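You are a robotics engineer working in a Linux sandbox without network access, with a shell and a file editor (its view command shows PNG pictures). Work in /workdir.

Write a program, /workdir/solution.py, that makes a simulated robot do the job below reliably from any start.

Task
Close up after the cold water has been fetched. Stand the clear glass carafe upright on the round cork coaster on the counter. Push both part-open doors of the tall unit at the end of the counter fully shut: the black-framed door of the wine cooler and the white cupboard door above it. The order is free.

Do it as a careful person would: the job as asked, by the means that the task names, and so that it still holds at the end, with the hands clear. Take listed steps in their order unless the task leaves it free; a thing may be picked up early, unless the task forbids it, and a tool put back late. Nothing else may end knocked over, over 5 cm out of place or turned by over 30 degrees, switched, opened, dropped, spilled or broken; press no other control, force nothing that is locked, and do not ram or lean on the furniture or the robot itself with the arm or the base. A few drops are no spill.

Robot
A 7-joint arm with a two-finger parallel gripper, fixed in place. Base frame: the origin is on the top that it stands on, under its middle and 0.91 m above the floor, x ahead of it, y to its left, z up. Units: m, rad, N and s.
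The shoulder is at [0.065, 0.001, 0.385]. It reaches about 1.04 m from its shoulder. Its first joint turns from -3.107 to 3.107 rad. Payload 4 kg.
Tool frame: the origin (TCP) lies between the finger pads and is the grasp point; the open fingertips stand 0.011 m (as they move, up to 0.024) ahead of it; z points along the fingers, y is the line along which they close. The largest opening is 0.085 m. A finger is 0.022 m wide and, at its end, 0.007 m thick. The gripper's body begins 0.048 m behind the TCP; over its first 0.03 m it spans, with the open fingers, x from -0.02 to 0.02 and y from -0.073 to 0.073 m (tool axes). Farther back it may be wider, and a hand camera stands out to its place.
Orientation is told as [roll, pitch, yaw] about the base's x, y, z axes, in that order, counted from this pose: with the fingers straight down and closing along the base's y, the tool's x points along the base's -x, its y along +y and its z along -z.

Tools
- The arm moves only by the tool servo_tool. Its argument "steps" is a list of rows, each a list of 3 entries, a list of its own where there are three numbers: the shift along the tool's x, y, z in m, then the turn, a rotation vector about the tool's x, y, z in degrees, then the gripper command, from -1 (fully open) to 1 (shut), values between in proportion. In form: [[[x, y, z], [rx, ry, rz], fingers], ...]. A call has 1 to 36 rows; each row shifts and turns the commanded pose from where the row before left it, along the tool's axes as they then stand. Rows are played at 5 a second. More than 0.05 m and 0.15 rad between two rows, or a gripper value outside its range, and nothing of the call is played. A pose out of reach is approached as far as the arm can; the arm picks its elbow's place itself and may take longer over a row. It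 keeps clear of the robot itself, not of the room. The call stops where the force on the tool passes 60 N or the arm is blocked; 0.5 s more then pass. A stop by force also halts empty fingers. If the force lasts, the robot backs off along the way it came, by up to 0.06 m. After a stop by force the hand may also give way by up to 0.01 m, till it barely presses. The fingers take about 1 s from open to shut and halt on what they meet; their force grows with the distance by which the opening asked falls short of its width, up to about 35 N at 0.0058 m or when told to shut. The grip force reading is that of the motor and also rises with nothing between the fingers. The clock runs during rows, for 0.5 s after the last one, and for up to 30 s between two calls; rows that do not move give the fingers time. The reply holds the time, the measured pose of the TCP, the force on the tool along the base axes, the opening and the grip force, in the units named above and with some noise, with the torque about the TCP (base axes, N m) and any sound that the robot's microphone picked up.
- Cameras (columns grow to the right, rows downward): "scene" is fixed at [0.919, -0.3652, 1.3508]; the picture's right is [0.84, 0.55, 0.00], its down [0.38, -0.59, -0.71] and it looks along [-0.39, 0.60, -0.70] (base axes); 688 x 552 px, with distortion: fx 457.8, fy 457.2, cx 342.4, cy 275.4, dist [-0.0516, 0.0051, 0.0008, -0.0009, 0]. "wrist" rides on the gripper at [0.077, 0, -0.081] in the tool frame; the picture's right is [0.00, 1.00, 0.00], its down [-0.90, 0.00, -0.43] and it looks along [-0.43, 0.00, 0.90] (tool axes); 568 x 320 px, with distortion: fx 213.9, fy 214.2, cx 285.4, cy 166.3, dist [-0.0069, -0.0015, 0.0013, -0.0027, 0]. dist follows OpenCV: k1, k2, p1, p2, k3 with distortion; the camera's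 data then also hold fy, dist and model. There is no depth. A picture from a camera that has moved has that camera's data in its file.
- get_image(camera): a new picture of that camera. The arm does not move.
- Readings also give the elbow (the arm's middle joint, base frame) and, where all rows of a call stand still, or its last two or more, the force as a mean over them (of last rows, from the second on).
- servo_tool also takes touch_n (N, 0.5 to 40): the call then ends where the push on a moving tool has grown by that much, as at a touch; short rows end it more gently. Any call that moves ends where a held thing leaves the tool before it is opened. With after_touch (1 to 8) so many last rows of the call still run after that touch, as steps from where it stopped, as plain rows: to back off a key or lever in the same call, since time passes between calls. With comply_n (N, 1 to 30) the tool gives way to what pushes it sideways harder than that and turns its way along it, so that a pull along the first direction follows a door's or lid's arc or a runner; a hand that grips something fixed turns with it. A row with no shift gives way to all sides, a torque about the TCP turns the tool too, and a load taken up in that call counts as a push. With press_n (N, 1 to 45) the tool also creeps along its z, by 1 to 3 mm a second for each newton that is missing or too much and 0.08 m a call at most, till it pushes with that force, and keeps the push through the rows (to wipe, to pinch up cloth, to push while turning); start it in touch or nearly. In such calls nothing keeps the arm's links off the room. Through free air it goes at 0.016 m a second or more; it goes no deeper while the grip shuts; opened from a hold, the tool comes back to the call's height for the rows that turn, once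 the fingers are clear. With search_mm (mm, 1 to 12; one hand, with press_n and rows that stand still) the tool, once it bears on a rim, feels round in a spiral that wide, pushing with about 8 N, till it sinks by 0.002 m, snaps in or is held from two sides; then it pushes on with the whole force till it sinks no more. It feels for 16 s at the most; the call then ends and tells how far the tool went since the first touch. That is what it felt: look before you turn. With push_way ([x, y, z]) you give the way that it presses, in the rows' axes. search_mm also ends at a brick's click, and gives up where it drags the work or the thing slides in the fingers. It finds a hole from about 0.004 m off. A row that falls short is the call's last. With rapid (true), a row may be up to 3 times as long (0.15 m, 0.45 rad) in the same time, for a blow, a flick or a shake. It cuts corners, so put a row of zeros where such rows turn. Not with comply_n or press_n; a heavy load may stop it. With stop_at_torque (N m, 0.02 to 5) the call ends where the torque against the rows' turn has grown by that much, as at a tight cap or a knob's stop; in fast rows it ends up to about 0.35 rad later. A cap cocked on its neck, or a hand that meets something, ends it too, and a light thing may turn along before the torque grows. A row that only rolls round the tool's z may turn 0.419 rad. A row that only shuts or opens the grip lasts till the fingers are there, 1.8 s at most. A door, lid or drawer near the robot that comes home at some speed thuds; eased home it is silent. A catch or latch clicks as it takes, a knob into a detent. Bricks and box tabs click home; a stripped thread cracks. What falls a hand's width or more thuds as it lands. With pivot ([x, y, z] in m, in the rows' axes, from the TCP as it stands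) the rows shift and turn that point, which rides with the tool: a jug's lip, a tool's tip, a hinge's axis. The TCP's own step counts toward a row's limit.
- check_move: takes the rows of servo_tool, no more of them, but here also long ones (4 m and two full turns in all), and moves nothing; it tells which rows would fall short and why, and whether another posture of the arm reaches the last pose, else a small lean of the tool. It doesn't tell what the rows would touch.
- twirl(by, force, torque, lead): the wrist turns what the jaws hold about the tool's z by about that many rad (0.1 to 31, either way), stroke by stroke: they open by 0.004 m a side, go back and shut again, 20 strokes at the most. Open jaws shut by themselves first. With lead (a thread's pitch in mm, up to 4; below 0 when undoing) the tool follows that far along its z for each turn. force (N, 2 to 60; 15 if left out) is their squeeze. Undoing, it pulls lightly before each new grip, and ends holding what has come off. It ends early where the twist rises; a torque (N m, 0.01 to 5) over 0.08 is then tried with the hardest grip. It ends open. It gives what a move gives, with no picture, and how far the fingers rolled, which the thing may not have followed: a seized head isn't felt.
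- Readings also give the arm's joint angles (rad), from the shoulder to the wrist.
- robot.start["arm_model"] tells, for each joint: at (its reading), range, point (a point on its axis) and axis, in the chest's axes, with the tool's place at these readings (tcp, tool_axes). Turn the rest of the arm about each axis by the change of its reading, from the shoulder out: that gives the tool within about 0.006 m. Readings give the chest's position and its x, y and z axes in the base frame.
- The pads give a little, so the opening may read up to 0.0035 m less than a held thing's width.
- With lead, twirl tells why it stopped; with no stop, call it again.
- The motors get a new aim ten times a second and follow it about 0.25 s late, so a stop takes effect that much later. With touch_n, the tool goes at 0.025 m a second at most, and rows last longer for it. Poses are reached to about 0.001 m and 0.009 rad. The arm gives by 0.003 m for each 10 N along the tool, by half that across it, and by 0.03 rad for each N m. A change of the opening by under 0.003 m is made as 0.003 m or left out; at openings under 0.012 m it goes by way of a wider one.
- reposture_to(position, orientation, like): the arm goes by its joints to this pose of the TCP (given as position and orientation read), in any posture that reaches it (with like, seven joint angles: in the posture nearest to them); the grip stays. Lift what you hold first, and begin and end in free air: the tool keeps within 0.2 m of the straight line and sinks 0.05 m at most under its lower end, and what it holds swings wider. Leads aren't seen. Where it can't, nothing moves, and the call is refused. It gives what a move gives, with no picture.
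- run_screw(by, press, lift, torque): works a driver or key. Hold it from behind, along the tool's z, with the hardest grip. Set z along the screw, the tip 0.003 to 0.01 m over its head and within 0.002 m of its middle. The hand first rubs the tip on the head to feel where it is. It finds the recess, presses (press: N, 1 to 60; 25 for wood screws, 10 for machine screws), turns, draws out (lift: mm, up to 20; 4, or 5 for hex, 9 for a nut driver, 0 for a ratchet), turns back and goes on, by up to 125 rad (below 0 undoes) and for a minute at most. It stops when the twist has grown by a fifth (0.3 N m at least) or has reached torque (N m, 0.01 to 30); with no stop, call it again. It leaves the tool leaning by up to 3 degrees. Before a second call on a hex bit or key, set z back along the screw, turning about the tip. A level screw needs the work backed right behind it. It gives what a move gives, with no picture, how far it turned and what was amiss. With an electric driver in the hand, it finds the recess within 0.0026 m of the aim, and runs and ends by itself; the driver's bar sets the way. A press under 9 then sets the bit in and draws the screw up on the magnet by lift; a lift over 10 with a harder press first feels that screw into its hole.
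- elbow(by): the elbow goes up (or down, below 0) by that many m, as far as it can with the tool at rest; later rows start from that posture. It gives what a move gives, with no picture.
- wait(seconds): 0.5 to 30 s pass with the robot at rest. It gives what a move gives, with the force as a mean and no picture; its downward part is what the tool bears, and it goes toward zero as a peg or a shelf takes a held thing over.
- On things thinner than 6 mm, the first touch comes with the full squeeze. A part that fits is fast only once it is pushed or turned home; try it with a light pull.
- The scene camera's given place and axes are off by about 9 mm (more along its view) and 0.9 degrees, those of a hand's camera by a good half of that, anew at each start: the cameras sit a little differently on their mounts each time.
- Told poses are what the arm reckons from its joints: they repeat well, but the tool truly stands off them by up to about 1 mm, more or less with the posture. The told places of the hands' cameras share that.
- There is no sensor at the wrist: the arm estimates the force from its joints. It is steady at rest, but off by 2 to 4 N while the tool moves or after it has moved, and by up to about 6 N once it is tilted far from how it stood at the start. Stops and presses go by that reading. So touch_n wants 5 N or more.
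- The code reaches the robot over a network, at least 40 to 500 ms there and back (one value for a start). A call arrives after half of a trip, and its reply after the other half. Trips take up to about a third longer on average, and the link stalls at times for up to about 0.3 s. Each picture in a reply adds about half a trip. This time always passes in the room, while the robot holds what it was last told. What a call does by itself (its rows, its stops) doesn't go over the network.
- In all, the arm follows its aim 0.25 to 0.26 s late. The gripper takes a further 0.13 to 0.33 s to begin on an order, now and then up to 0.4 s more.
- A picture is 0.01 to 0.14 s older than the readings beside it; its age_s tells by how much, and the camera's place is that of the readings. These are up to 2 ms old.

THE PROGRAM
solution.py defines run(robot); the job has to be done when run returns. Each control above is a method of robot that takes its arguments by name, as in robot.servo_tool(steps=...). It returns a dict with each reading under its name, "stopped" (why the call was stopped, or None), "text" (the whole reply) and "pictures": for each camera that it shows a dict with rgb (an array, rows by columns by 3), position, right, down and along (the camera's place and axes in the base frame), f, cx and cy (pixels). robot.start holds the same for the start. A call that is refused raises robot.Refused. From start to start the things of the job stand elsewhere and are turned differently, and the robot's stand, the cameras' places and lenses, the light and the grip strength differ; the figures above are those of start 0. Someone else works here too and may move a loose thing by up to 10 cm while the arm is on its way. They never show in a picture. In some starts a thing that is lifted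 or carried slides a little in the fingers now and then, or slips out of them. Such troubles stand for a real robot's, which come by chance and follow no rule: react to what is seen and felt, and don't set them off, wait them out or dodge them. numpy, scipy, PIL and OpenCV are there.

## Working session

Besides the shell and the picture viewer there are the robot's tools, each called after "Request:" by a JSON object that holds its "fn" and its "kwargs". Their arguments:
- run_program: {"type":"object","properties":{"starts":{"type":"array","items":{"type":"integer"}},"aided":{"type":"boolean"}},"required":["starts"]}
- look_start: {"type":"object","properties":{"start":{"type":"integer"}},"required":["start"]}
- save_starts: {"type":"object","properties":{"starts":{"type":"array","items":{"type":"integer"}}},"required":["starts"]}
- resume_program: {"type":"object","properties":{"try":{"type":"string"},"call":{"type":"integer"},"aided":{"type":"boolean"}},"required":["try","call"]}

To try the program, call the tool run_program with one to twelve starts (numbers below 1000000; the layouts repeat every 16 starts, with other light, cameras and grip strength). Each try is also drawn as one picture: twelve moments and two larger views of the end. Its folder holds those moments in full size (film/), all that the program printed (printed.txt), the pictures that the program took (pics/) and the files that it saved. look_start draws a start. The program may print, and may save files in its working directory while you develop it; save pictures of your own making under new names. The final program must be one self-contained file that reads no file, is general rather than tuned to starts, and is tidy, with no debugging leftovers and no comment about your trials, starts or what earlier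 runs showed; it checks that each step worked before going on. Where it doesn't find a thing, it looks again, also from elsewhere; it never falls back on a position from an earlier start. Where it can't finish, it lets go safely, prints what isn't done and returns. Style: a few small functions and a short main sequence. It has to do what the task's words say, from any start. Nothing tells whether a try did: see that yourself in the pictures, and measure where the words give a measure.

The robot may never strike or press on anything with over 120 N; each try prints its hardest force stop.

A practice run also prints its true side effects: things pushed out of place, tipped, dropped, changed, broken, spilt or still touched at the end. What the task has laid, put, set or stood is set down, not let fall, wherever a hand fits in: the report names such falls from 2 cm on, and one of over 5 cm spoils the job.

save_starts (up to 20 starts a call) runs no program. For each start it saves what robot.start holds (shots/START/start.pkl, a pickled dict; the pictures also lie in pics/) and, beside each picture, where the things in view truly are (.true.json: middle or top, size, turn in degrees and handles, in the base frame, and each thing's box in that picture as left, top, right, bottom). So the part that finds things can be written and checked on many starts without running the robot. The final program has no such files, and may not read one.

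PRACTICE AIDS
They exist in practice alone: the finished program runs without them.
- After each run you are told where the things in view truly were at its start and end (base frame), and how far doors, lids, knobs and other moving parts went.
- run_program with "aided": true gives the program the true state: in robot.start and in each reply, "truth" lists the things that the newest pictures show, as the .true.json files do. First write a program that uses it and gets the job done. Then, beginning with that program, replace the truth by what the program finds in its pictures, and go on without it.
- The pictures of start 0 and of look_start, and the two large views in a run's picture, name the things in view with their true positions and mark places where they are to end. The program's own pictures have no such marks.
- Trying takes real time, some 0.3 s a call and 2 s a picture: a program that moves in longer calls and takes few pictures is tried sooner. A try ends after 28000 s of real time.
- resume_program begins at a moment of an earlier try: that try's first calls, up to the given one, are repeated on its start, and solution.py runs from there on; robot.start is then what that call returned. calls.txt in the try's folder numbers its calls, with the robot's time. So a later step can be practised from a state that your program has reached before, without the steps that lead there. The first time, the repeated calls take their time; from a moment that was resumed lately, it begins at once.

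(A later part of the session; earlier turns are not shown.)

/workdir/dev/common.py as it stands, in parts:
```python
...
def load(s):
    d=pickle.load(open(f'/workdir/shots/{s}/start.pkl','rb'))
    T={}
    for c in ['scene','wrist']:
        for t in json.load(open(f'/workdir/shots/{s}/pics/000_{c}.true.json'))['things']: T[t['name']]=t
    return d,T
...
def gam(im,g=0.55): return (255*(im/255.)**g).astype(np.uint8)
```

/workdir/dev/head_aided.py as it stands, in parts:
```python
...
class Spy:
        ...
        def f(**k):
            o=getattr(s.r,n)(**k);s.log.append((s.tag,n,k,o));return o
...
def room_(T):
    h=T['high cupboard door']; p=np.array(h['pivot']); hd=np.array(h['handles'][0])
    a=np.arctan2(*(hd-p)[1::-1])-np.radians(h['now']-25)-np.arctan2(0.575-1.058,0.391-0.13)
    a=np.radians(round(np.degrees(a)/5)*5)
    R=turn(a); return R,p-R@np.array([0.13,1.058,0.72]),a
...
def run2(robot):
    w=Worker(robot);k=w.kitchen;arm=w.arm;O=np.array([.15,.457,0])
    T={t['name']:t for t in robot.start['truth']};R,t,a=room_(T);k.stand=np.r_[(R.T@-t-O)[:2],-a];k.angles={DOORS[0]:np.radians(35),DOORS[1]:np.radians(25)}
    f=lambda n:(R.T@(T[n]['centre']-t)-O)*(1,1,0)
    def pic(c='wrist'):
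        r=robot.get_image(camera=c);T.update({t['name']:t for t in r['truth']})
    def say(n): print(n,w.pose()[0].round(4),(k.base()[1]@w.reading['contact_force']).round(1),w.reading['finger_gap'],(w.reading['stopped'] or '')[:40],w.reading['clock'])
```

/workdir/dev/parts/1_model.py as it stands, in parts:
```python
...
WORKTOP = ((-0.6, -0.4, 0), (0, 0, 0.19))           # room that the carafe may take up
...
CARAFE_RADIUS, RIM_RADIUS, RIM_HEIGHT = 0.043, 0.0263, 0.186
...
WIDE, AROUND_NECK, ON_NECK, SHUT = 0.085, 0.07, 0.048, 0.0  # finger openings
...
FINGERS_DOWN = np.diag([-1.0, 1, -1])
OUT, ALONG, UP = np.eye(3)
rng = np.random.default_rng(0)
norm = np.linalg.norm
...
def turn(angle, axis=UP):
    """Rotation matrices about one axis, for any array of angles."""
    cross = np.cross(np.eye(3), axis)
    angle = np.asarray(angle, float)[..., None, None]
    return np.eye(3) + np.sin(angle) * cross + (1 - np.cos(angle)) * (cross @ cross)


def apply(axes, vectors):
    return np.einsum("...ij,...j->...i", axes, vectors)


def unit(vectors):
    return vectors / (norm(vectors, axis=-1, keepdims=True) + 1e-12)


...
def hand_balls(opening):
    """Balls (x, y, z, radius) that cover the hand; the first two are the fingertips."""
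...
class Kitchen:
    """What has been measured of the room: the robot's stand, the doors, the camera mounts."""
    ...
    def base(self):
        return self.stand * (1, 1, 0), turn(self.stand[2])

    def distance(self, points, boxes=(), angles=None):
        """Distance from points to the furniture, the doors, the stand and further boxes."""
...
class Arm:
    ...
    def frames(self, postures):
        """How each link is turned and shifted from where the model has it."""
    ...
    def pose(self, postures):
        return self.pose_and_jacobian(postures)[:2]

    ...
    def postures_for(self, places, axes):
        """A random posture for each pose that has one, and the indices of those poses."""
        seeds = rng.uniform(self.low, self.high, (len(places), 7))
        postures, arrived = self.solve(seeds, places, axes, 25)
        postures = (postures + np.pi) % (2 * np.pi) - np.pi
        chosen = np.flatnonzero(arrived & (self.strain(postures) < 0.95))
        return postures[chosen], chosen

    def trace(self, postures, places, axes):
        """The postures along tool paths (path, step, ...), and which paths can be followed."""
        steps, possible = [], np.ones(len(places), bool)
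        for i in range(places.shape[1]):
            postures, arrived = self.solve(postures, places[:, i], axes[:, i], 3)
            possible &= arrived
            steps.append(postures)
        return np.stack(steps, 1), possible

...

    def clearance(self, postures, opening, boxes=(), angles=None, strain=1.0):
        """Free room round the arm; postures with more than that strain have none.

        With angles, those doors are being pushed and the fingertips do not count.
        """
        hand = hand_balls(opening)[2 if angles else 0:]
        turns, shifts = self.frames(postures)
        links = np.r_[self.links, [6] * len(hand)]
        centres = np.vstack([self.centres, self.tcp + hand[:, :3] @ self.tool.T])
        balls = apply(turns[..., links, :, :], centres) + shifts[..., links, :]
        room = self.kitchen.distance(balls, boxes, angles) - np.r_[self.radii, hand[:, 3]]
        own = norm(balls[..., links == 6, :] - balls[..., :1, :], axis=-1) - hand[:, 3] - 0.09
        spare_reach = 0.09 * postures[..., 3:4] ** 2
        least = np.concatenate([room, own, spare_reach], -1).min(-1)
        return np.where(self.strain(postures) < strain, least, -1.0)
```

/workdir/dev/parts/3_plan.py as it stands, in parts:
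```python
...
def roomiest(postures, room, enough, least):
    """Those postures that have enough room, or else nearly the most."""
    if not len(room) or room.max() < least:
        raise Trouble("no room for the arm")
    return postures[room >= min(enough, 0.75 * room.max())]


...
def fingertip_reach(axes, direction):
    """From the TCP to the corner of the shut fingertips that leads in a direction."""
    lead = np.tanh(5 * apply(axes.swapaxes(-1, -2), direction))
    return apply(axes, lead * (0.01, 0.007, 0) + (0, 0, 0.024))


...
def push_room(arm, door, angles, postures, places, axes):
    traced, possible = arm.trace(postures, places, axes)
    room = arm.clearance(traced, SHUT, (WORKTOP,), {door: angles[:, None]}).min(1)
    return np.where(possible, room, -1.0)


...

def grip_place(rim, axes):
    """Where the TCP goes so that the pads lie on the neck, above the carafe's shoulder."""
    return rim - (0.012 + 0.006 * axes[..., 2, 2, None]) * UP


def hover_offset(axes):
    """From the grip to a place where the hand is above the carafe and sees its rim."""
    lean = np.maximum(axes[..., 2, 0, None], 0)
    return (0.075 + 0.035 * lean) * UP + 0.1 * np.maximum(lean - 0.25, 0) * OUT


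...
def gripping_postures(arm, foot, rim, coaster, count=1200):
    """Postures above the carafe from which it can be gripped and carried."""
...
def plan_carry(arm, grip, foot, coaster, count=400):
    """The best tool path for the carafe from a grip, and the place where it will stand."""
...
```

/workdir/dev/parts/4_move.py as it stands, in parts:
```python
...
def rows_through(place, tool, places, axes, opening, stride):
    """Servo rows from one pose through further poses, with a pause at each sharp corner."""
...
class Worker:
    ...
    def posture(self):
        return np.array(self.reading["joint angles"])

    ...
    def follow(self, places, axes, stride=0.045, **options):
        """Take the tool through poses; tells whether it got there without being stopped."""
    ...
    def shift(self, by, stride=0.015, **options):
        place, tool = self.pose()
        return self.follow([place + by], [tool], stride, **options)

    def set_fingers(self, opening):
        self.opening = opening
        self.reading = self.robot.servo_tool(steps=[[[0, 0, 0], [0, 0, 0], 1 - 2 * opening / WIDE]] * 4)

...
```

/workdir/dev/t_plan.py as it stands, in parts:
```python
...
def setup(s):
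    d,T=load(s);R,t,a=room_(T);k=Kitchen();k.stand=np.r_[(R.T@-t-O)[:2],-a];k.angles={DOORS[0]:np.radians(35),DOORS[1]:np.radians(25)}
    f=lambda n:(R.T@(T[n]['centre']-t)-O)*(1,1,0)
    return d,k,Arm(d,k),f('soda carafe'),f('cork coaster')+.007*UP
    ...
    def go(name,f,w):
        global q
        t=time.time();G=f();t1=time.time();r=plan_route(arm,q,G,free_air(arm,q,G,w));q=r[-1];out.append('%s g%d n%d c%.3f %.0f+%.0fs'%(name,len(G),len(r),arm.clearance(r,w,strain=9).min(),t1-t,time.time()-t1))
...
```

View /workdir/runs/011_start12/film.png

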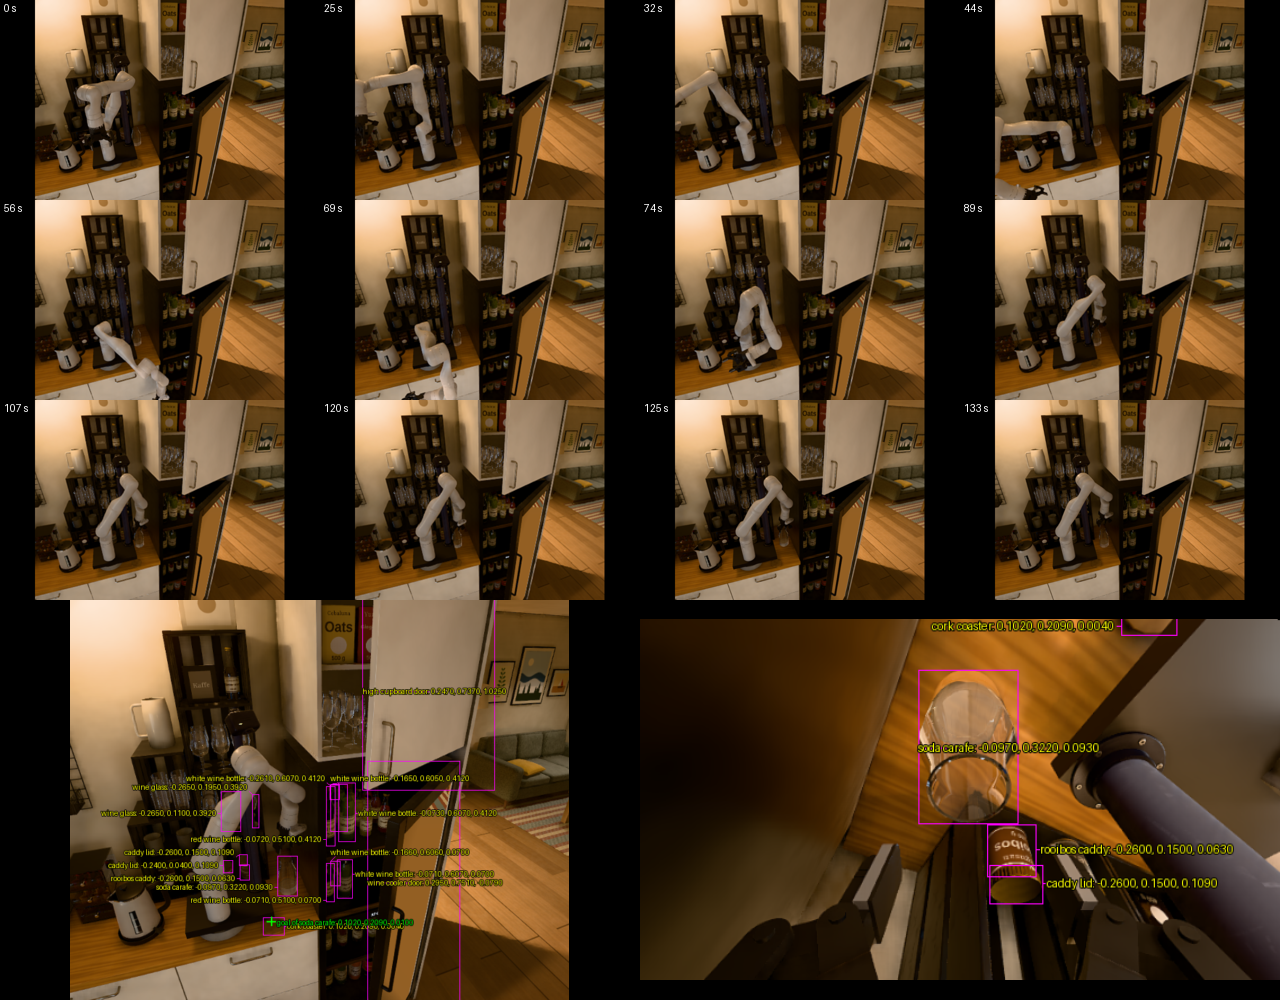

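```bash
cd /workdir/dev
python3 - <<'E'
import pickle
exec(open('t_plan.py').read().split("if __name__")[0])
d,k,arm,foot,co=setup(12)
st,log=pickle.load(open('../runs/011_start12/log.pkl','rb'))
q=np.array(log[45][3]['joint angles']);print(log[45][3]['position'],q,arm.clearance(q,.055,strain=9))
t,s=arm.frames(q);B=apply(t[arm.links],arm.centres)+s[arm.links];print((k.distance(B)-arm.radii).round(3))
h=hand_balls(.055);p,X=arm.pose(q);print((k.distance(p+h[:,:3]@X.T)-h[:,3]).round(3))
E
cat > x.py <<'E'
    w.opening=AROUND_NECK
    for it in range(3):
        foot,co=f('soda carafe'),f('cork coaster')+.007*UP+.075*ALONG
        robot.tag='hover';w.go(gripping_postures(arm,foot,foot+RIM_HEIGHT*UP,co));pic()
        foot=f('soda carafe')
        p,X=w.pose();g=grip_place(foot+RIM_HEIGHT*UP,X)
        w.follow([g+hover_offset(X),g],[X,X],.01,touch_n=10);w.set_fingers(ON_NECK);pic()
        P,Xs,goal=plan_carry(arm,w.posture(),foot,co);print(goal,co)
        w.follow(P,Xs,.008);pic();say('above')
        if goal[2]>0:
          p0,X0=w.pose()
          for i in range(8):
            print(robot.check_move(steps=rows_through(*w.pose(),[w.pose()[0]-.008*ALONG],[X0],ON_NECK,.01))['text'][:200])
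            ok=w.shift(-.008*ALONG,.002,touch_n=6);pic();say((T['soda carafe']['centre'],T['soda carafe']['tilt']))
            if not ok: break
          pic('scene');w.follow([p0],[X0],.004)
        w.shift(-.02*UP,.002,touch_n=8);w.set_fingers(AROUND_NECK);pic();w.shift(.075*UP);pic();print(T['soda carafe'])
        if goal[2]>0: break
E
sed -i "s/    T={t\['name'\]:t for t in robot.start\['truth'\]};/    T={t['name']:t for t in robot.start['truth']+robot.get_image(camera='scene')['truth']};/" head_aided.py
cat parts/1_model.py parts/3_plan.py parts/4_move.py head_aided.py x.py > ../solution.py
```

```text
[-0.0962, 0.2567, 0.1949] [ 1.248  0.546 -0.846  2.255  0.328  0.534 -1.812] -0.0005257724253990024
[0.078 0.081 0.085 0.083 0.064 0.092 0.037 0.065 0.071 0.059 0.049 0.043
 0.042 0.044 0.065 0.036]
[ 0.086  0.023  0.081  0.089  0.063  0.066  0.068  0.051  0.068  0.05
  0.094  0.007  0.084 -0.001  0.091  0.011  0.077  0.008  0.031  0.033
  0.035  0.037  0.04   0.043  0.046  0.049  0.045]
```

Request:
{"fn": "resume_program", "kwargs": {"try": "011_start12", "call": 54, "aided": true}}

```text
start 12: the program ran to its end; ended at 202 s after 36 calls; force stops 0; side effects: none; picture: runs/012_start12/film.png
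truly, at the start (base frame, m): soda carafe middle [-0.14, 0.257, 0.093], turned -13.0 degrees; cork coaster middle [0.102, 0.209, 0.004], turned -141.0 degrees; high cupboard door middle [0.247, 0.737, 1.025], turned to 25.0 degrees (shut 0.0, open 100.0); wine cooler door middle [0.295, 0.751, -0.079], turned to 35.0 degrees (shut 0.0, open 105.0)
truly, at the end (base frame, m): soda carafe middle [0.099, 0.292, 0.096], turned -37.0 degrees; cork coaster middle [0.102, 0.209, 0.004], turned -142.0 degrees; high cupboard door middle [0.247, 0.737, 1.025], turned to 25.0 degrees (shut 0.0, open 100.0); wine cooler door middle [0.295, 0.751, -0.079], turned to 35.0 degrees (shut 0.0, open 105.0); red wine bottle middle [-0.072, 0.51, 0.412], turned 94.0 degrees; red wine bottle middle [-0.071, 0.51, 0.07], turned 79.0 degrees; white wine bottle middle [-0.073, 0.607, 0.412], turned 100.0 degrees; wine glass middle [-0.265, 0.195, 0.392], turned 90.0 degrees; caddy lid middle [-0.26, 0.15, 0.109], turned 90.0 degrees; wine glass middle [-0.265, 0.11, 0.392], turned 90.0 degrees; white wine bottle middle [-0.071, 0.607, 0.07], turned 88.0 degrees; white wine bottle middle [-0.165, 0.605, 0.412], turned 96.0 degrees; rooibos caddy middle [-0.26, 0.15, 0.063], turned 90.0 degrees; caddy lid middle [-0.24, 0.04, 0.109], turned 90.0 degrees
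truly, parts that move: high cupboard door turns from 0 (shut) to 100 (open) degrees: 25 at the start, 25 to 25 on the way, 25 at the end; wine cooler door turns from 0 (shut) to 105 (open) degrees: 35 at the start, 35 to 35 on the way, 35 at the end; kettle lid turns from 0 (shut) to 82 (open) degrees: -0 at the start, -0 to -0 on the way, -0 at the end; kettle switch turns from 0 (shut) to 14 (open) degrees: 0 at the start, 0 to 0 on the way, 0 at the end; upper right coffee drawer slides from 0 (shut) to 403 (open) mm: 0 at the start, 0 to 0 on the way, 0 at the end
[-0.048 -0.123  0.007] [-0.048 -0.123  0.007]
above [-0.0487 -0.1259  0.1971] [-0.6 -0.5 -4.2] 0.0557  180.4
every row is in reach
([0.101, 0.273, 0.11], 0) [-0.0489 -0.1342  0.197 ] [-0.3  0.4 -4.8] 0.0557  182.8
every row is in reach
([0.101, 0.266, 0.11], 0) [-0.049  -0.1413  0.1968] [ 0.1  1.5 -4.4] 0.0557  185.2
every row is in reach
([0.101, 0.257, 0.11], 0) [-0.0484 -0.1504  0.1968] [ 0.7  1.3 -5.2] 0.0557  187.6
every row is in reach
([0.101, 0.255, 0.111], 2) [-0.0487 -0.1547  0.1983] [ 0.7  5.9 -2.7] 0.0557  189.9
every row is in reach
([0.101, 0.255, 0.113], 4) [-0.047  -0.1575  0.1999] [ 0.4  2.3 -4.8] 0.0557 stopped in row 5: the force on the tool  192.6
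{'name': 'soda carafe', 'centre': [0.099, 0.292, 0.096], 'size': [0.086, 0.086, 0.186], 'yaw': -37.0, 'tilt': 6, 'foot_top_z': [-0.002, 0.195]}
```

```bash
cd /workdir/dev
python3 - <<'E'
s=open('parts/1_model.py').read()
s=s.replace('''    def clearance(self, postures, opening, boxes=(), angles=None, strain=1.0):
        """Free room round the arm; postures with more than that strain have none.

        With angles, those doors are being pushed and the fingertips do not count.
        """
        hand = hand_balls(opening)[2 if angles else 0:]''','''    def clearance(self, postures, opening, boxes=(), angles=None, strain=1.0, tips=True):
        """Free room round the arm; postures with more than that strain have none."""
        hand = hand_balls(opening)[0 if tips else 2:]''')
s+='''
    def room_along(self, postures, places, axes, opening, **options):
        """The clearance at each step of tool paths; there is none on paths out of reach."""
        traced, possible = self.trace(postures, places, axes)
        return np.where(possible[:, None], self.clearance(traced, opening, **options), -1.0)
'''
s=s.replace('''        steps, possible = [], np.ones(len(places), bool)
''','''        steps, possible = [], np.ones(len(places), bool)
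        axes = np.broadcast_to(axes, places.shape + (3,))
''')
open('parts/1_model.py','w').write(s)
s=open('parts/3_plan.py').read()
s=s.replace('''    traced, possible = arm.trace(postures, places, axes)
    room = arm.clearance(traced, SHUT, (WORKTOP,), {door: angles[:, None]}).min(1)
    return np.where(possible, room, -1.0)
''','''    swinging = {door: angles[:, None]}
    return arm.room_along(postures, places, axes, SHUT, boxes=(WORKTOP,), angles=swinging, tips=False).min(1)
''')
s=s.replace('''def grip_place(''','''def stroking_postures(arm, spots, foot, count=3000):
    """Postures from which the fingertips can go down through these spots, clear of the carafe."""
    heading, roll = rng.uniform(-np.pi, np.pi, (2, count))
    axes = turn(heading) @ turn(rng.uniform(0, 0.6, count), ALONG) @ turn(roll) @ FINGERS_DOWN
    places = spots - fingertip_reach(axes, -UP)[:, None]
    postures, chosen = arm.postures_for(places[:, 0], axes)
    carafe = (foot - CARAFE_RADIUS, foot + (CARAFE_RADIUS, CARAFE_RADIUS, RIM_HEIGHT))
    room = arm.room_along(postures, places[chosen], axes[chosen, None], SHUT, boxes=(carafe,), tips=False)
    return roomiest(postures, room.min(1), 0.015, 0.004)


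def grip_place(''')
open('parts/3_plan.py','w').write(s)
E
cat > x.py <<'E'
    w.set_fingers(SHUT)
    foot,co=f('soda carafe'),f('cork coaster')+.007*UP;print(T['cork coaster'])
    by=.042*ALONG;a=co+.028*unit(by);S=np.array([a+by+.23*UP,a+by+.13*UP,a+by+.03*UP,a+.012*UP,a,a+by])
    w.go(stroking_postures(arm,S,foot));pic()
    X=w.pose()[1];P=S-fingertip_reach(X,-UP);print(X[2])
    w.follow(P[:4],[X]*4,.015);pic()
    w.shift(-.02*UP,.002,touch_n=6);say('touch');print(P[4])
    w.shift(by,.003,press_n=8,push_way=(-UP@X).tolist());say('drag');pic();print(T['cork coaster'])
    w.follow(P[2::-1],[X]*3,.015);pic();print(T['cork coaster'])
E
cat parts/1_model.py parts/3_plan.py parts/4_move.py head_aided.py x.py > ../solution.py
```

```text
(no output)
```

Request:
{"fn": "run_program", "kwargs": {"starts": [12,28], "aided": true}}

```text
start 12: the program ran to its end; ended at 74 s after 27 calls; force stops 0; side effects: none; picture: runs/013_start12/film.png
truly, at the start (base frame, m): soda carafe middle [-0.14, 0.257, 0.093], turned -13.0 degrees; cork coaster middle [0.102, 0.209, 0.004], turned -141.0 degrees; high cupboard door middle [0.247, 0.737, 1.025], turned to 25.0 degrees (shut 0.0, open 100.0); wine cooler door middle [0.295, 0.751, -0.079], turned to 35.0 degrees (shut 0.0, open 105.0)
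truly, at the end (base frame, m): soda carafe middle [-0.14, 0.257, 0.093], turned -13.0 degrees; cork coaster middle [0.102, 0.248, 0.004], turned -141.0 degrees; high cupboard door middle [0.247, 0.737, 1.025], turned to 25.0 degrees (shut 0.0, open 100.0); wine cooler door middle [0.295, 0.751, -0.079], turned to 35.0 degrees (shut 0.0, open 105.0); red wine bottle middle [-0.072, 0.51, 0.412], turned 94.0 degrees; red wine bottle middle [-0.071, 0.51, 0.07], turned 79.0 degrees; white wine bottle middle [-0.073, 0.607, 0.412], turned 100.0 degrees; wine glass middle [-0.265, 0.195, 0.392], turned 90.0 degrees; caddy lid middle [-0.26, 0.15, 0.109], turned 90.0 degrees; wine glass middle [-0.265, 0.11, 0.392], turned 90.0 degrees; white wine bottle middle [-0.071, 0.607, 0.07], turned 88.0 degrees; white wine bottle middle [-0.165, 0.605, 0.412], turned 96.0 degrees; rooibos caddy middle [-0.26, 0.15, 0.063], turned 90.0 degrees; caddy lid middle [-0.24, 0.04, 0.109], turned 90.0 degrees
truly, parts that move: high cupboard door turns from 0 (shut) to 100 (open) degrees: 25 at the start, 25 to 25 on the way, 25 at the end; wine cooler door turns from 0 (shut) to 105 (open) degrees: 35 at the start, 35 to 35 on the way, 35 at the end; upper right coffee drawer slides from 0 (shut) to 403 (open) mm: 0 at the start, 0 to 0 on the way, 0 at the end
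{'name': 'cork coaster', 'centre': [0.102, 0.209, 0.004], 'size': [0.09, 0.09, 0.007], 'yaw': -141.0, 'tilt': 0, 'foot_top_z': [0.0, 0.007]}
[-0.33725543 -0.29256026 -0.89480013]
touch [-0.047  -0.1728  0.0336] [-1.   0.6  3.7] 0.0 stopped in row 9: the force on the tool  65.6
[-0.0467586  -0.17092066  0.03346349]
drag [-0.0465 -0.1319  0.0333] [ 0.3 -4.6  7.1] 0.0  69.3
{'name': 'cork coaster', 'centre': [0.102, 0.247, 0.004], 'size': [0.09, 0.09, 0.007], 'yaw': -141.0, 'tilt': 0, 'foot_top_z': [0.0, 0.007]}
{'name': 'cork coaster', 'centre': [0.102, 0.248, 0.004], 'size': [0.09, 0.09, 0.007], 'yaw': -141.0, 'tilt': 0, 'foot_top_z': [0.0, 0.007]}

start 28: the program ran to its end; ended at 88 s after 30 calls; force stops 0; side effects: none; picture: runs/013_start28/film.png
truly, at the start (base frame, m): soda carafe middle [-0.14, 0.257, 0.093], turned -13.0 degrees; cork coaster middle [0.102, 0.209, 0.004], turned -141.0 degrees; high cupboard door middle [0.247, 0.737, 1.025], turned to 25.0 degrees (shut 0.0, open 100.0); wine cooler door middle [0.295, 0.751, -0.079], turned to 35.0 degrees (shut 0.0, open 105.0)
truly, at the end (base frame, m): soda carafe middle [-0.14, 0.257, 0.093], turned -13.0 degrees; cork coaster middle [0.102, 0.248, 0.004], turned -141.0 degrees; high cupboard door middle [0.247, 0.737, 1.025], turned to 25.0 degrees (shut 0.0, open 100.0); wine cooler door middle [0.295, 0.751, -0.079], turned to 35.0 degrees (shut 0.0, open 105.0); red wine bottle middle [-0.072, 0.51, 0.412], turned 94.0 degrees; red wine bottle middle [-0.071, 0.51, 0.07], turned 79.0 degrees; white wine bottle middle [-0.073, 0.607, 0.412], turned 100.0 degrees; wine glass middle [-0.265, 0.195, 0.392], turned 90.0 degrees; caddy lid middle [-0.26, 0.15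, 0.109], turned 90.0 degrees; wine glass middle [-0.265, 0.11, 0.392], turned 90.0 degrees; white wine bottle middle [-0.071, 0.607, 0.07], turned 88.0 degrees; rooibos caddy middle [-0.26, 0.15, 0.063], turned 90.0 degrees; white wine bottle middle [-0.165, 0.605, 0.412], turned 96.0 degrees; caddy lid middle [-0.24, 0.04, 0.109], turned 90.0 degrees
truly, parts that move: high cupboard door turns from 0 (shut) to 100 (open) degrees: 25 at the start, 25 to 25 on the way, 25 at the end; wine cooler door turns from 0 (shut) to 105 (open) degrees: 35 at the start, 35 to 35 on the way, 35 at the end; kettle switch turns from 0 (shut) to 14 (open) degrees: 0 at the start, 0 to 0 on the way, 0 at the end; upper right coffee drawer slides from 0 (shut) to 403 (open) mm: 0 at the start, 0 to 0 on the way, 0 at the end
{'name': 'cork coaster', 'centre': [0.102, 0.209, 0.004], 'size': [0.09, 0.09, 0.007], 'yaw': -141.0, 'tilt': 0, 'foot_top_z': [0.0, 0.007]}
[ 0.24740396  0.2359557  -0.93974262]
touch [-0.0464 -0.1706  0.0329] [-0.7  0.3 -0.1] 0.0 stopped in row 9: the force on the tool  79.5
[-0.04721527 -0.17193493  0.03300998]
drag [-0.0458 -0.1308  0.033 ] [ 0.3 -3.2  6.2] 0.0  83.3
{'name': 'cork coaster', 'centre': [0.102, 0.248, 0.004], 'size': [0.09, 0.09, 0.007], 'yaw': -141.0, 'tilt': 0, 'foot_top_z': [0.0, 0.007]}
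{'name': 'cork coaster', 'centre': [0.102, 0.248, 0.004], 'size': [0.09, 0.09, 0.007], 'yaw': -141.0, 'tilt': 0, 'foot_top_z': [0.0, 0.007]}
```

```bash
cd /workdir/dev; rm -f z.png; python3 - <<'E'
from common import *
D=pickle.load(open('cal.pkl','rb'));ims=[]
for s in(2,5,6):
    P,x,(R,t,T)=D[s];c=[]
    for e in((.45,.3,.65),(.2,.3,.7)):
        p=min(P,key=lambda p:np.linalg.norm(R.T@(p['position']-t)-e));c.append(gam(p['rgb'],.7)[:,:,::-1])
    ims.append(np.vstack(c))
cv2.imwrite('z.png',np.hstack(ims))
ims=[cv2.resize(gam(load(s)[0]['pictures']['scene']['rgb'],.7)[:,:,::-1],None,fx=.4,fy=.4,interpolation=cv2.INTER_AREA) for s in range(4,28)]
cv2.imwrite('z2.png',np.vstack([np.hstack(ims[i:i+6]) for i in range(0,24,6)]))
E
```

```text
(no output)
```

View /workdir/dev/z.png

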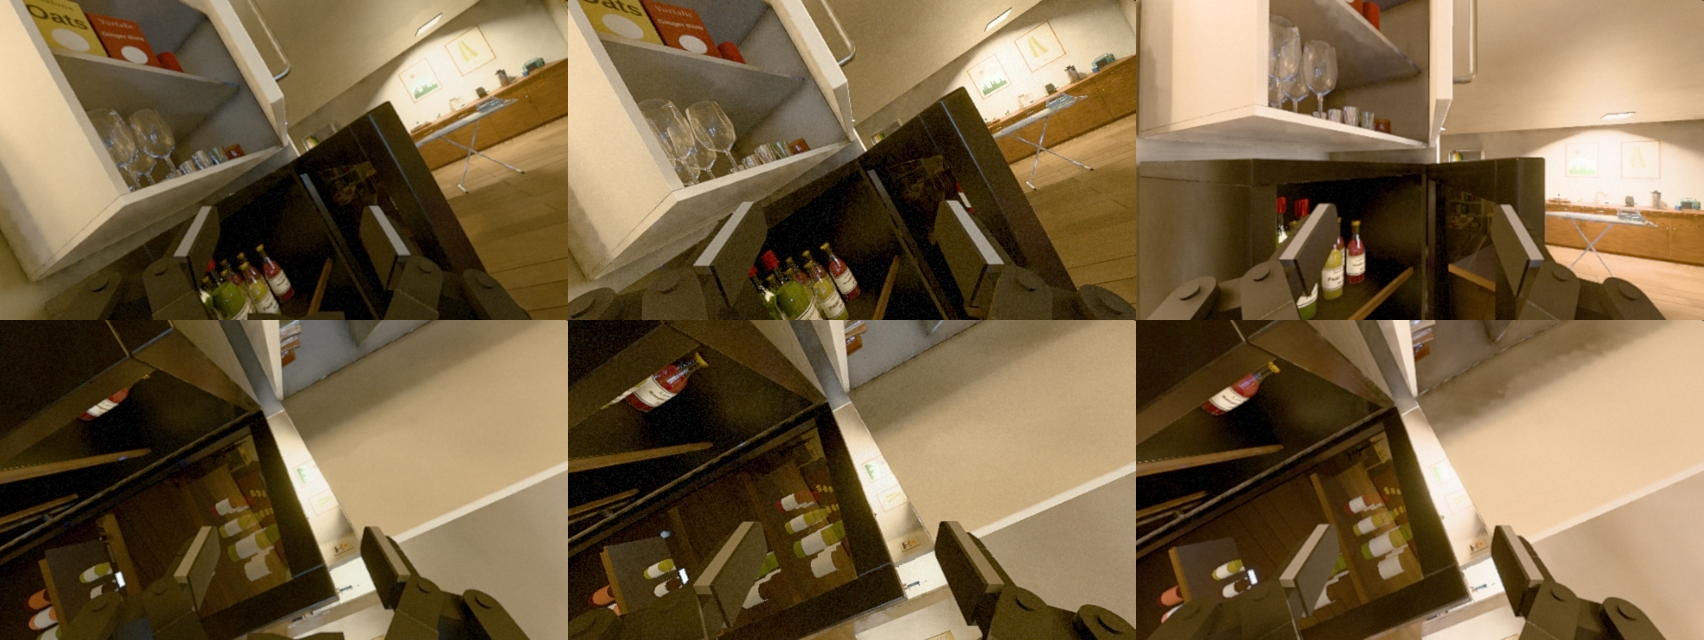

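View /workdir/dev/z2.png

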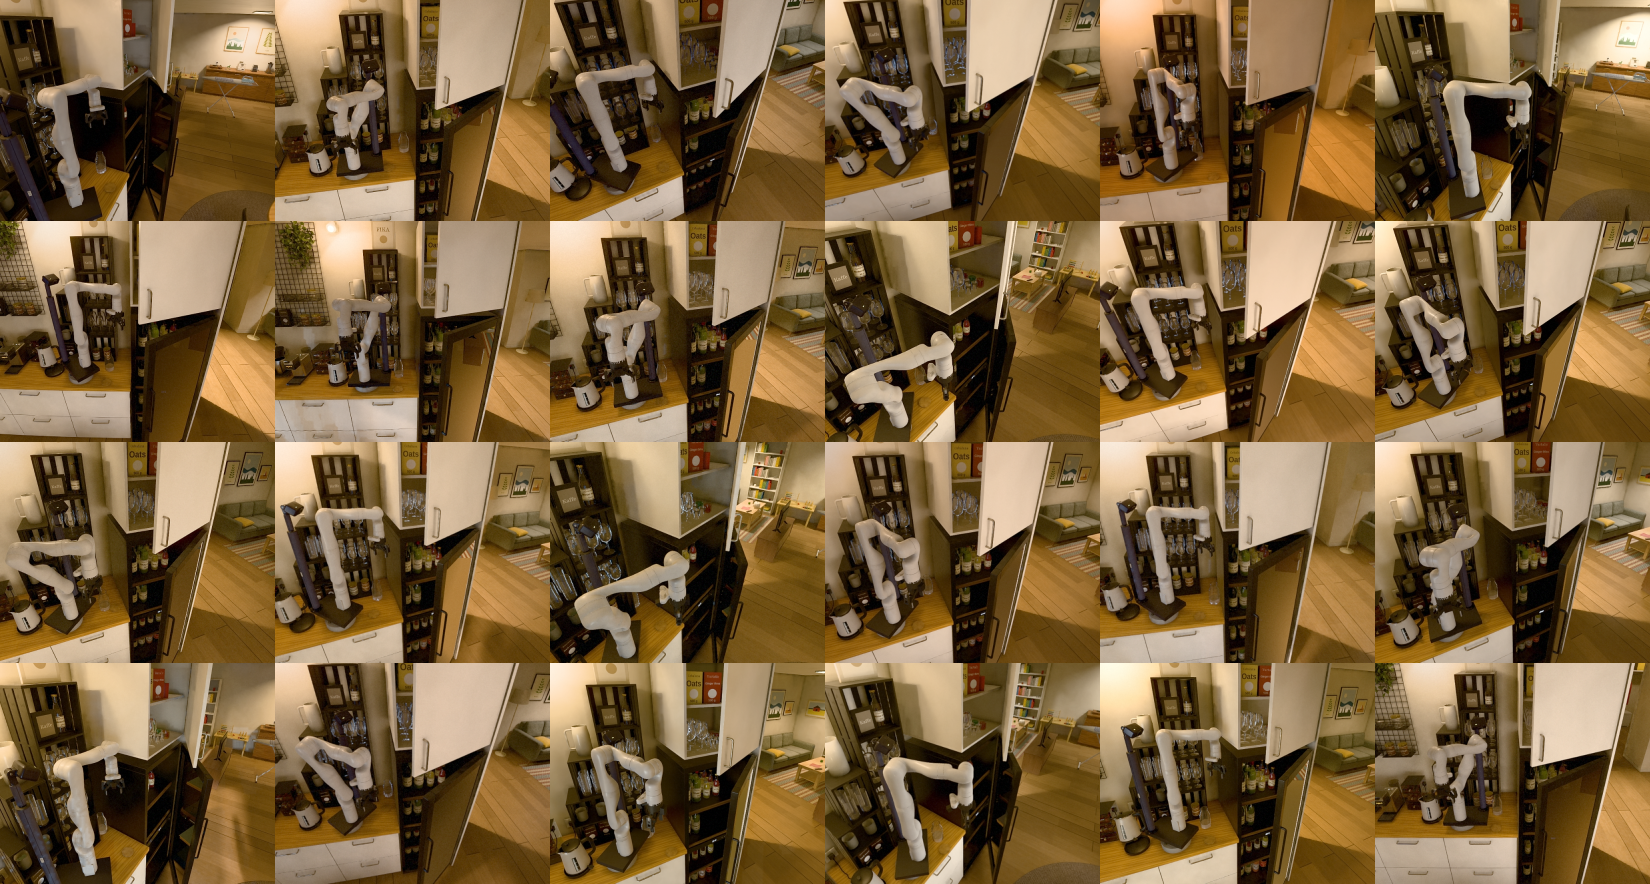

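```bash
cd /workdir/dev
cat > parts/2_see.py <<'E'


# ---------------------------------------------------------------- seeing

Edge = namedtuple("Edge", "start end brighter channel")
EDGES = (
    Edge((-0.58, 0, 0), (-0.07, 0, 0), -ALONG, "wood"),                    # foot of the tall unit
    Edge((-0.3566, -0.36, 0), (-0.3566, -0.167, 0), OUT, "wood"),          # front of the crate
    Edge((-0.58, -0.158, 0), (-0.365, -0.158, 0), ALONG, "wood"),          # side of the crate
    Edge((-0.5946, -0.14, 0), (-0.5946, -0.02, 0), OUT, "wood"),           # foot of the wall
    Edge((0, -0.6, -0.037), (0, -0.02, -0.037), UP, "wood"),               # counter over drawers
    Edge((-0.02, 0, -0.78), (-0.02, 0, -0.06), -ALONG, "light"),           # end of the drawers
    Edge((-0.02, -0.8, -0.81), (-0.02, -0.02, -0.81), UP, "light"),        # bottom of the drawers
    Edge((-0.58, 0.002, 0.72), (-0.05, 0.002, 0.72), UP, "light"),         # cupboard over cooler
)
SIGHT_BLOCKS = (((-1, -3, -0.035), (-0.002, 0, -0.001)), ((-1, 0.003, -1), (-0.053, 0.6, 1.4)),
                ((-1, -0.47, -1), (-0.358, -0.16, 1.16)), ((-1, -3, -0.8), (-0.025, 0, -0.01)))
STAND_BLOCKS = (((-0.092, -0.128, 0.066), (0.123, 0.218, 0.103)), ((-0.07, -0.1, -1), (0.1, 0.1, 0.07)),
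                ((0.01, -0.05, 0.1), (0.115, 0.05, 0.44)), ((-0.082, 0.142, 0.1), (-0.026, 0.198, 0.9)))


def blocks(box, eye, points):
    """Whether a box lies between the eye and each point."""
    a, b = ((corner - eye) / (points - eye + 1e-9) for corner in box)
    return np.maximum(np.minimum(a, b).max(-1), 0) < np.minimum(np.maximum(a, b).min(-1), 1)


class Picture:
    """A picture and the way from places in the room to its pixels."""

    def __init__(self, kitchen, camera, data, opening):
        self.kitchen, self.camera, self.data, self.opening = kitchen, camera, data, opening
        red, green, blue = cv2.split(cv2.GaussianBlur(np.float32(data["rgb"]), (0, 0), 0.8))
        self.channels = {"light": np.sqrt((red + green + blue) / 765), "wood": (red - blue) / 255,
                         "grey": (blue + 2) / (red + 25)}

    def frame(self):
        origin, axes = self.kitchen.base()
        mount = self.kitchen.mounts[self.camera]
        told = axes @ np.transpose([self.data[name] for name in ("right", "down", "along")])
        return (origin + axes @ self.data["position"] + told @ mount[:3],
                told @ Rotation.from_rotvec(mount[3:]).as_matrix())

    def project(self, points):
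        eye, axes = self.frame()
        x, y, z = np.moveaxis((points - eye) @ axes, -1, 0)
        x, y = np.clip((x, y) / np.maximum(z, 1e-6), -2, 2)
        data, square = self.data, x * x + y * y
        k1, k2, p1, p2, k3 = data["dist"]
        gain = 1 + square * (k1 + square * (k2 + square * k3)) + 2 * (p1 * y + p2 * x)
        return np.stack([data["cx"] + data["f"] * (x * gain + p2 * square),
                         data["cy"] + data["fy"] * (y * gain + p1 * square)], -1)

    def shows(self, pixels):
        """Which pixels lie in the picture and are not covered by the fingers."""
        column, row = np.moveaxis(pixels, -1, 0)
        height, width = self.channels["light"].shape
        inside = (column > 4) & (column < width - 5) & (row > 4) & (row < height - 5)
        between = (abs(column - self.data["cx"]) < 880 * self.opening - 12) & (row < 295)
        return inside & ((row < 188) | between | (self.camera != "wrist"))

    def sees(self, points):
        eye, (origin, axes) = self.frame()[0], self.kitchen.base()
        hidden = [blocks(box, eye, points) for box in SIGHT_BLOCKS]
        hidden += [blocks(box, (eye - origin) @ axes, (points - origin) @ axes) for box in STAND_BLOCKS]
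        return self.shows(self.project(points)) & ~np.any(hidden, axis=0)

    def sample(self, channel, pixels):
        return map_coordinates(self.channels[channel].T, np.moveaxis(pixels, -1, 0), order=1, mode="nearest")

    def across(self, points, tangents):
        """The pixels of points on a curve, and unit steps across the curve there."""
        pixels = self.project(points)
        return pixels, unit(self.project(points + 1e-4 * tangents) - pixels)[..., ::-1] * (1, -1)


def stand_scores(picture, stands, width):
    """How well the room's edges fit a picture for each of these guesses of the stand."""
    origin, axes = picture.kitchen.base()
    into_base, scores = turn(stands[..., 2]) @ axes.T, 0
    for edge in EDGES:
        points = np.linspace(edge.start, edge.end, int(norm(np.subtract(edge.end, edge.start)) / 0.06))
        sides = [picture.project((points + side * edge.brighter - (stands * (1, 1, 0))[..., None, :]) @ into_base + origin)
                 for side in (width, -width)]
        step = picture.sample(edge.channel, sides[0]) - picture.sample(edge.channel, sides[1])
        scores += (np.tanh(step / 0.2) * picture.shows(sides[0]) * picture.shows(sides[1])).sum(-1)
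    return scores
E
cat > lib.py <<'E'
import sys,time,pickle,glob
from common import load,room as room_,gam
exec(''.join(open(f).read() for f in sorted(glob.glob('/workdir/dev/parts/*.py'))))
np.set_printoptions(precision=3,suppress=True,linewidth=200)
O=np.array([.15,.457,0])
def true_stand(s):
    R,t,a=room_(load(s%16)[1]);return np.r_[(R.T@-t-O)[:2],-a]
def wrap(d): d=np.array(d);d[...,2]=(d[...,2]+np.pi)%(2*np.pi)-np.pi;return d
E
cat > t_coarse.py <<'E'
from lib import *
from scipy.ndimage import maximum_filter
G=np.stack(np.meshgrid(np.arange(-.36,0,.03),np.arange(-.8,-.24,.03),np.radians(np.arange(1,360,3)),indexing='ij'),-1)
for s in range(*map(int,sys.argv[1:])):
    d,T=load(s);k=Kitchen();t=time.time();S={c:stand_scores(Picture(k,c,d['pictures'][c],WIDE),G,.03) for c in('scene','wrist')}
    tr=true_stand(s);D=wrap(G-tr);near=(abs(D)<(.07,.07,.12)).all(-1);o=[]
    for n,v in(('scene',S['scene']),('wrist',S['wrist']),('both',S['wrist']+maximum_filter(S['scene'],3))):
        o+=[n,D.reshape(-1,3)[v.argmax()].round(2),'%.0f/%.0f'%(v[near].max(),v[~near].max())]
    print(s,*o,'%.0fs'%(time.time()-t))
E
python3 t_coarse.py 0 32
```

```text
0 scene [ 0.   -0.01  0.02] 33/25 wrist [ 0.   -0.01  0.02] 21/19 both [ 0.   -0.01  0.02] 54/49 1s
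1 scene [ 0.03 -0.01  0.07] 27/25 wrist [ 0.   -0.01 -0.14] 13/13 both [ 0.   -0.01 -0.03] 40/37 1s
2 scene [ 0.   -0.01 -0.03] 30/23 wrist [ 0.   -0.01  0.02] 20/19 both [ 0.   -0.01  0.02] 50/43 1s
3 scene [ 0.   -0.01  0.02] 31/25 wrist [ 0.   -0.01  0.02] 23/19 both [ 0.   -0.01  0.02] 54/44 1s
4 scene [0.03 0.02 0.07] 20/18 wrist [-0.03 -0.01 -0.09] 14/13 both [-0.03 -0.01 -0.09] 33/30 1s
5 scene [-0.03 -0.01  0.02] 28/21 wrist [0.03 0.02 0.02] 14/10 both [ 0.   -0.01 -0.09] 35/31 1s
6 scene [-0.03 -0.01 -0.03] 34/25 wrist [ 0.   -0.01 -0.03] 14/12 both [ 0.   -0.01 -0.03] 48/40 1s
7 scene [ 0.03 -0.   -0.03] 33/25 wrist [ 0.03 -0.    0.07] 18/17 both [ 0.   -0.   -0.03] 51/44 1s
8 scene [-0.03  0.02  0.02] 25/21 wrist [0.   0.02 0.02] 20/15 both [0.   0.02 0.02] 45/38 1s
9 scene [ 0.03 -0.04  0.02] 24/21 wrist [ 0.   -0.01  0.02] 23/18 both [ 0.   -0.01  0.02] 47/37 1s
10 scene [0.03 0.02 0.02] 37/26 wrist [-0.03 -0.01 -0.19] 14/15 both [ 0.   -0.01 -0.03] 51/46 1s
11 scene [ 0.03 -0.01  0.07] 29/26 wrist [0.   0.02 0.02] 14/13 both [0.   0.02 0.02] 43/41 1s
12 scene [-0.03 -0.    0.02] 29/22 wrist [0.   0.03 0.02] 16/11 both [0.   0.03 0.02] 46/36 1s
13 scene [ 0.   -0.01 -0.03] 26/23 wrist [ 0.   -0.01 -0.03] 21/17 both [ 0.   -0.01 -0.03] 47/42 1s
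14 scene [ 0.   -0.01 -0.03] 36/25 wrist [ 0.   -0.01 -0.14] 14/14 both [-0.03 -0.01 -0.09] 50/46 1s
15 scene [ 0.   -0.01 -0.03] 34/23 wrist [0.   0.02 0.02] 20/16 both [0.   0.02 0.02] 54/40 1s
16 scene [ 0.   -0.01  0.02] 28/21 wrist [ 0.   -0.01  0.02] 24/18 both [ 0.   -0.01  0.02] 53/43 1s
17 scene [ 0.03 -0.01  0.07] 29/25 wrist [-0.03 -0.01 -0.19] 13/13 both [ 0.   -0.01 -0.03] 42/38 1s
18 scene [ 0.03 -0.01  0.02] 24/22 wrist [ 0.    0.02 -0.03] 20/16 both [ 0.    0.02 -0.03] 44/40 1s
19 scene [-0.03  0.02  0.02] 25/21 wrist [ 0.   -0.01  0.02] 20/19 both [ 0.   -0.01  0.02] 46/40 1s
20 scene [-0.03 -0.01  0.07] 25/24 wrist [-0.03 -0.01 -0.09] 12/12 both [ 0.   -0.01 -0.03] 35/33 1s
21 scene [ 0.   -0.04 -0.03] 29/25 wrist [0.06 0.02 0.12] 11/12 both [ 0.   -0.01 -0.03] 39/39 1s
22 scene [0.   0.02 0.07] 20/18 wrist [-0.03  0.02 -0.09] 13/12 both [ 0.    0.02 -0.03] 31/29 1s
23 scene [ 0.   -0.    0.02] 37/26 wrist [ 0.   -0.    0.02] 19/16 both [ 0.   -0.    0.02] 56/48 1s
24 scene [-0.06 -0.01  0.02] 22/20 wrist [0.   0.02 0.02] 22/18 both [0.   0.02 0.02] 44/34 1s
25 scene [ 0.   -0.01  0.02] 31/27 wrist [ 0.   -0.01 -0.03] 22/17 both [ 0.   -0.01 -0.03] 53/44 1s
26 scene [ 0.03 -0.01  0.02] 30/25 wrist [-0.06 -0.04 -0.24] 12/13 both [ 0.   -0.01 -0.03] 42/38 1s
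27 scene [ 0.   -0.01  0.02] 28/22 wrist [0.   0.05 0.02] 15/12 both [0.   0.02 0.02] 42/33 1s
28 scene [ 0.03 -0.    0.02] 28/22 wrist [ 0.   -0.    0.02] 15/12 both [ 0.   -0.    0.02] 43/37 1s
29 scene [0.   0.02 0.02] 31/26 wrist [ 0.   -0.01  0.02] 23/18 both [ 0.   -0.01  0.02] 54/46 1s
30 scene [ 0.   -0.01  0.02] 26/21 wrist [-0.03 -0.04 -0.19] 14/14 both [ 0.   -0.01 -0.03] 40/35 1s
31 scene [-0.03 -0.04 -0.03] 27/22 wrist [0.   0.02 0.02] 21/17 both [ 0.   -0.01  0.02] 48/41 1s
```

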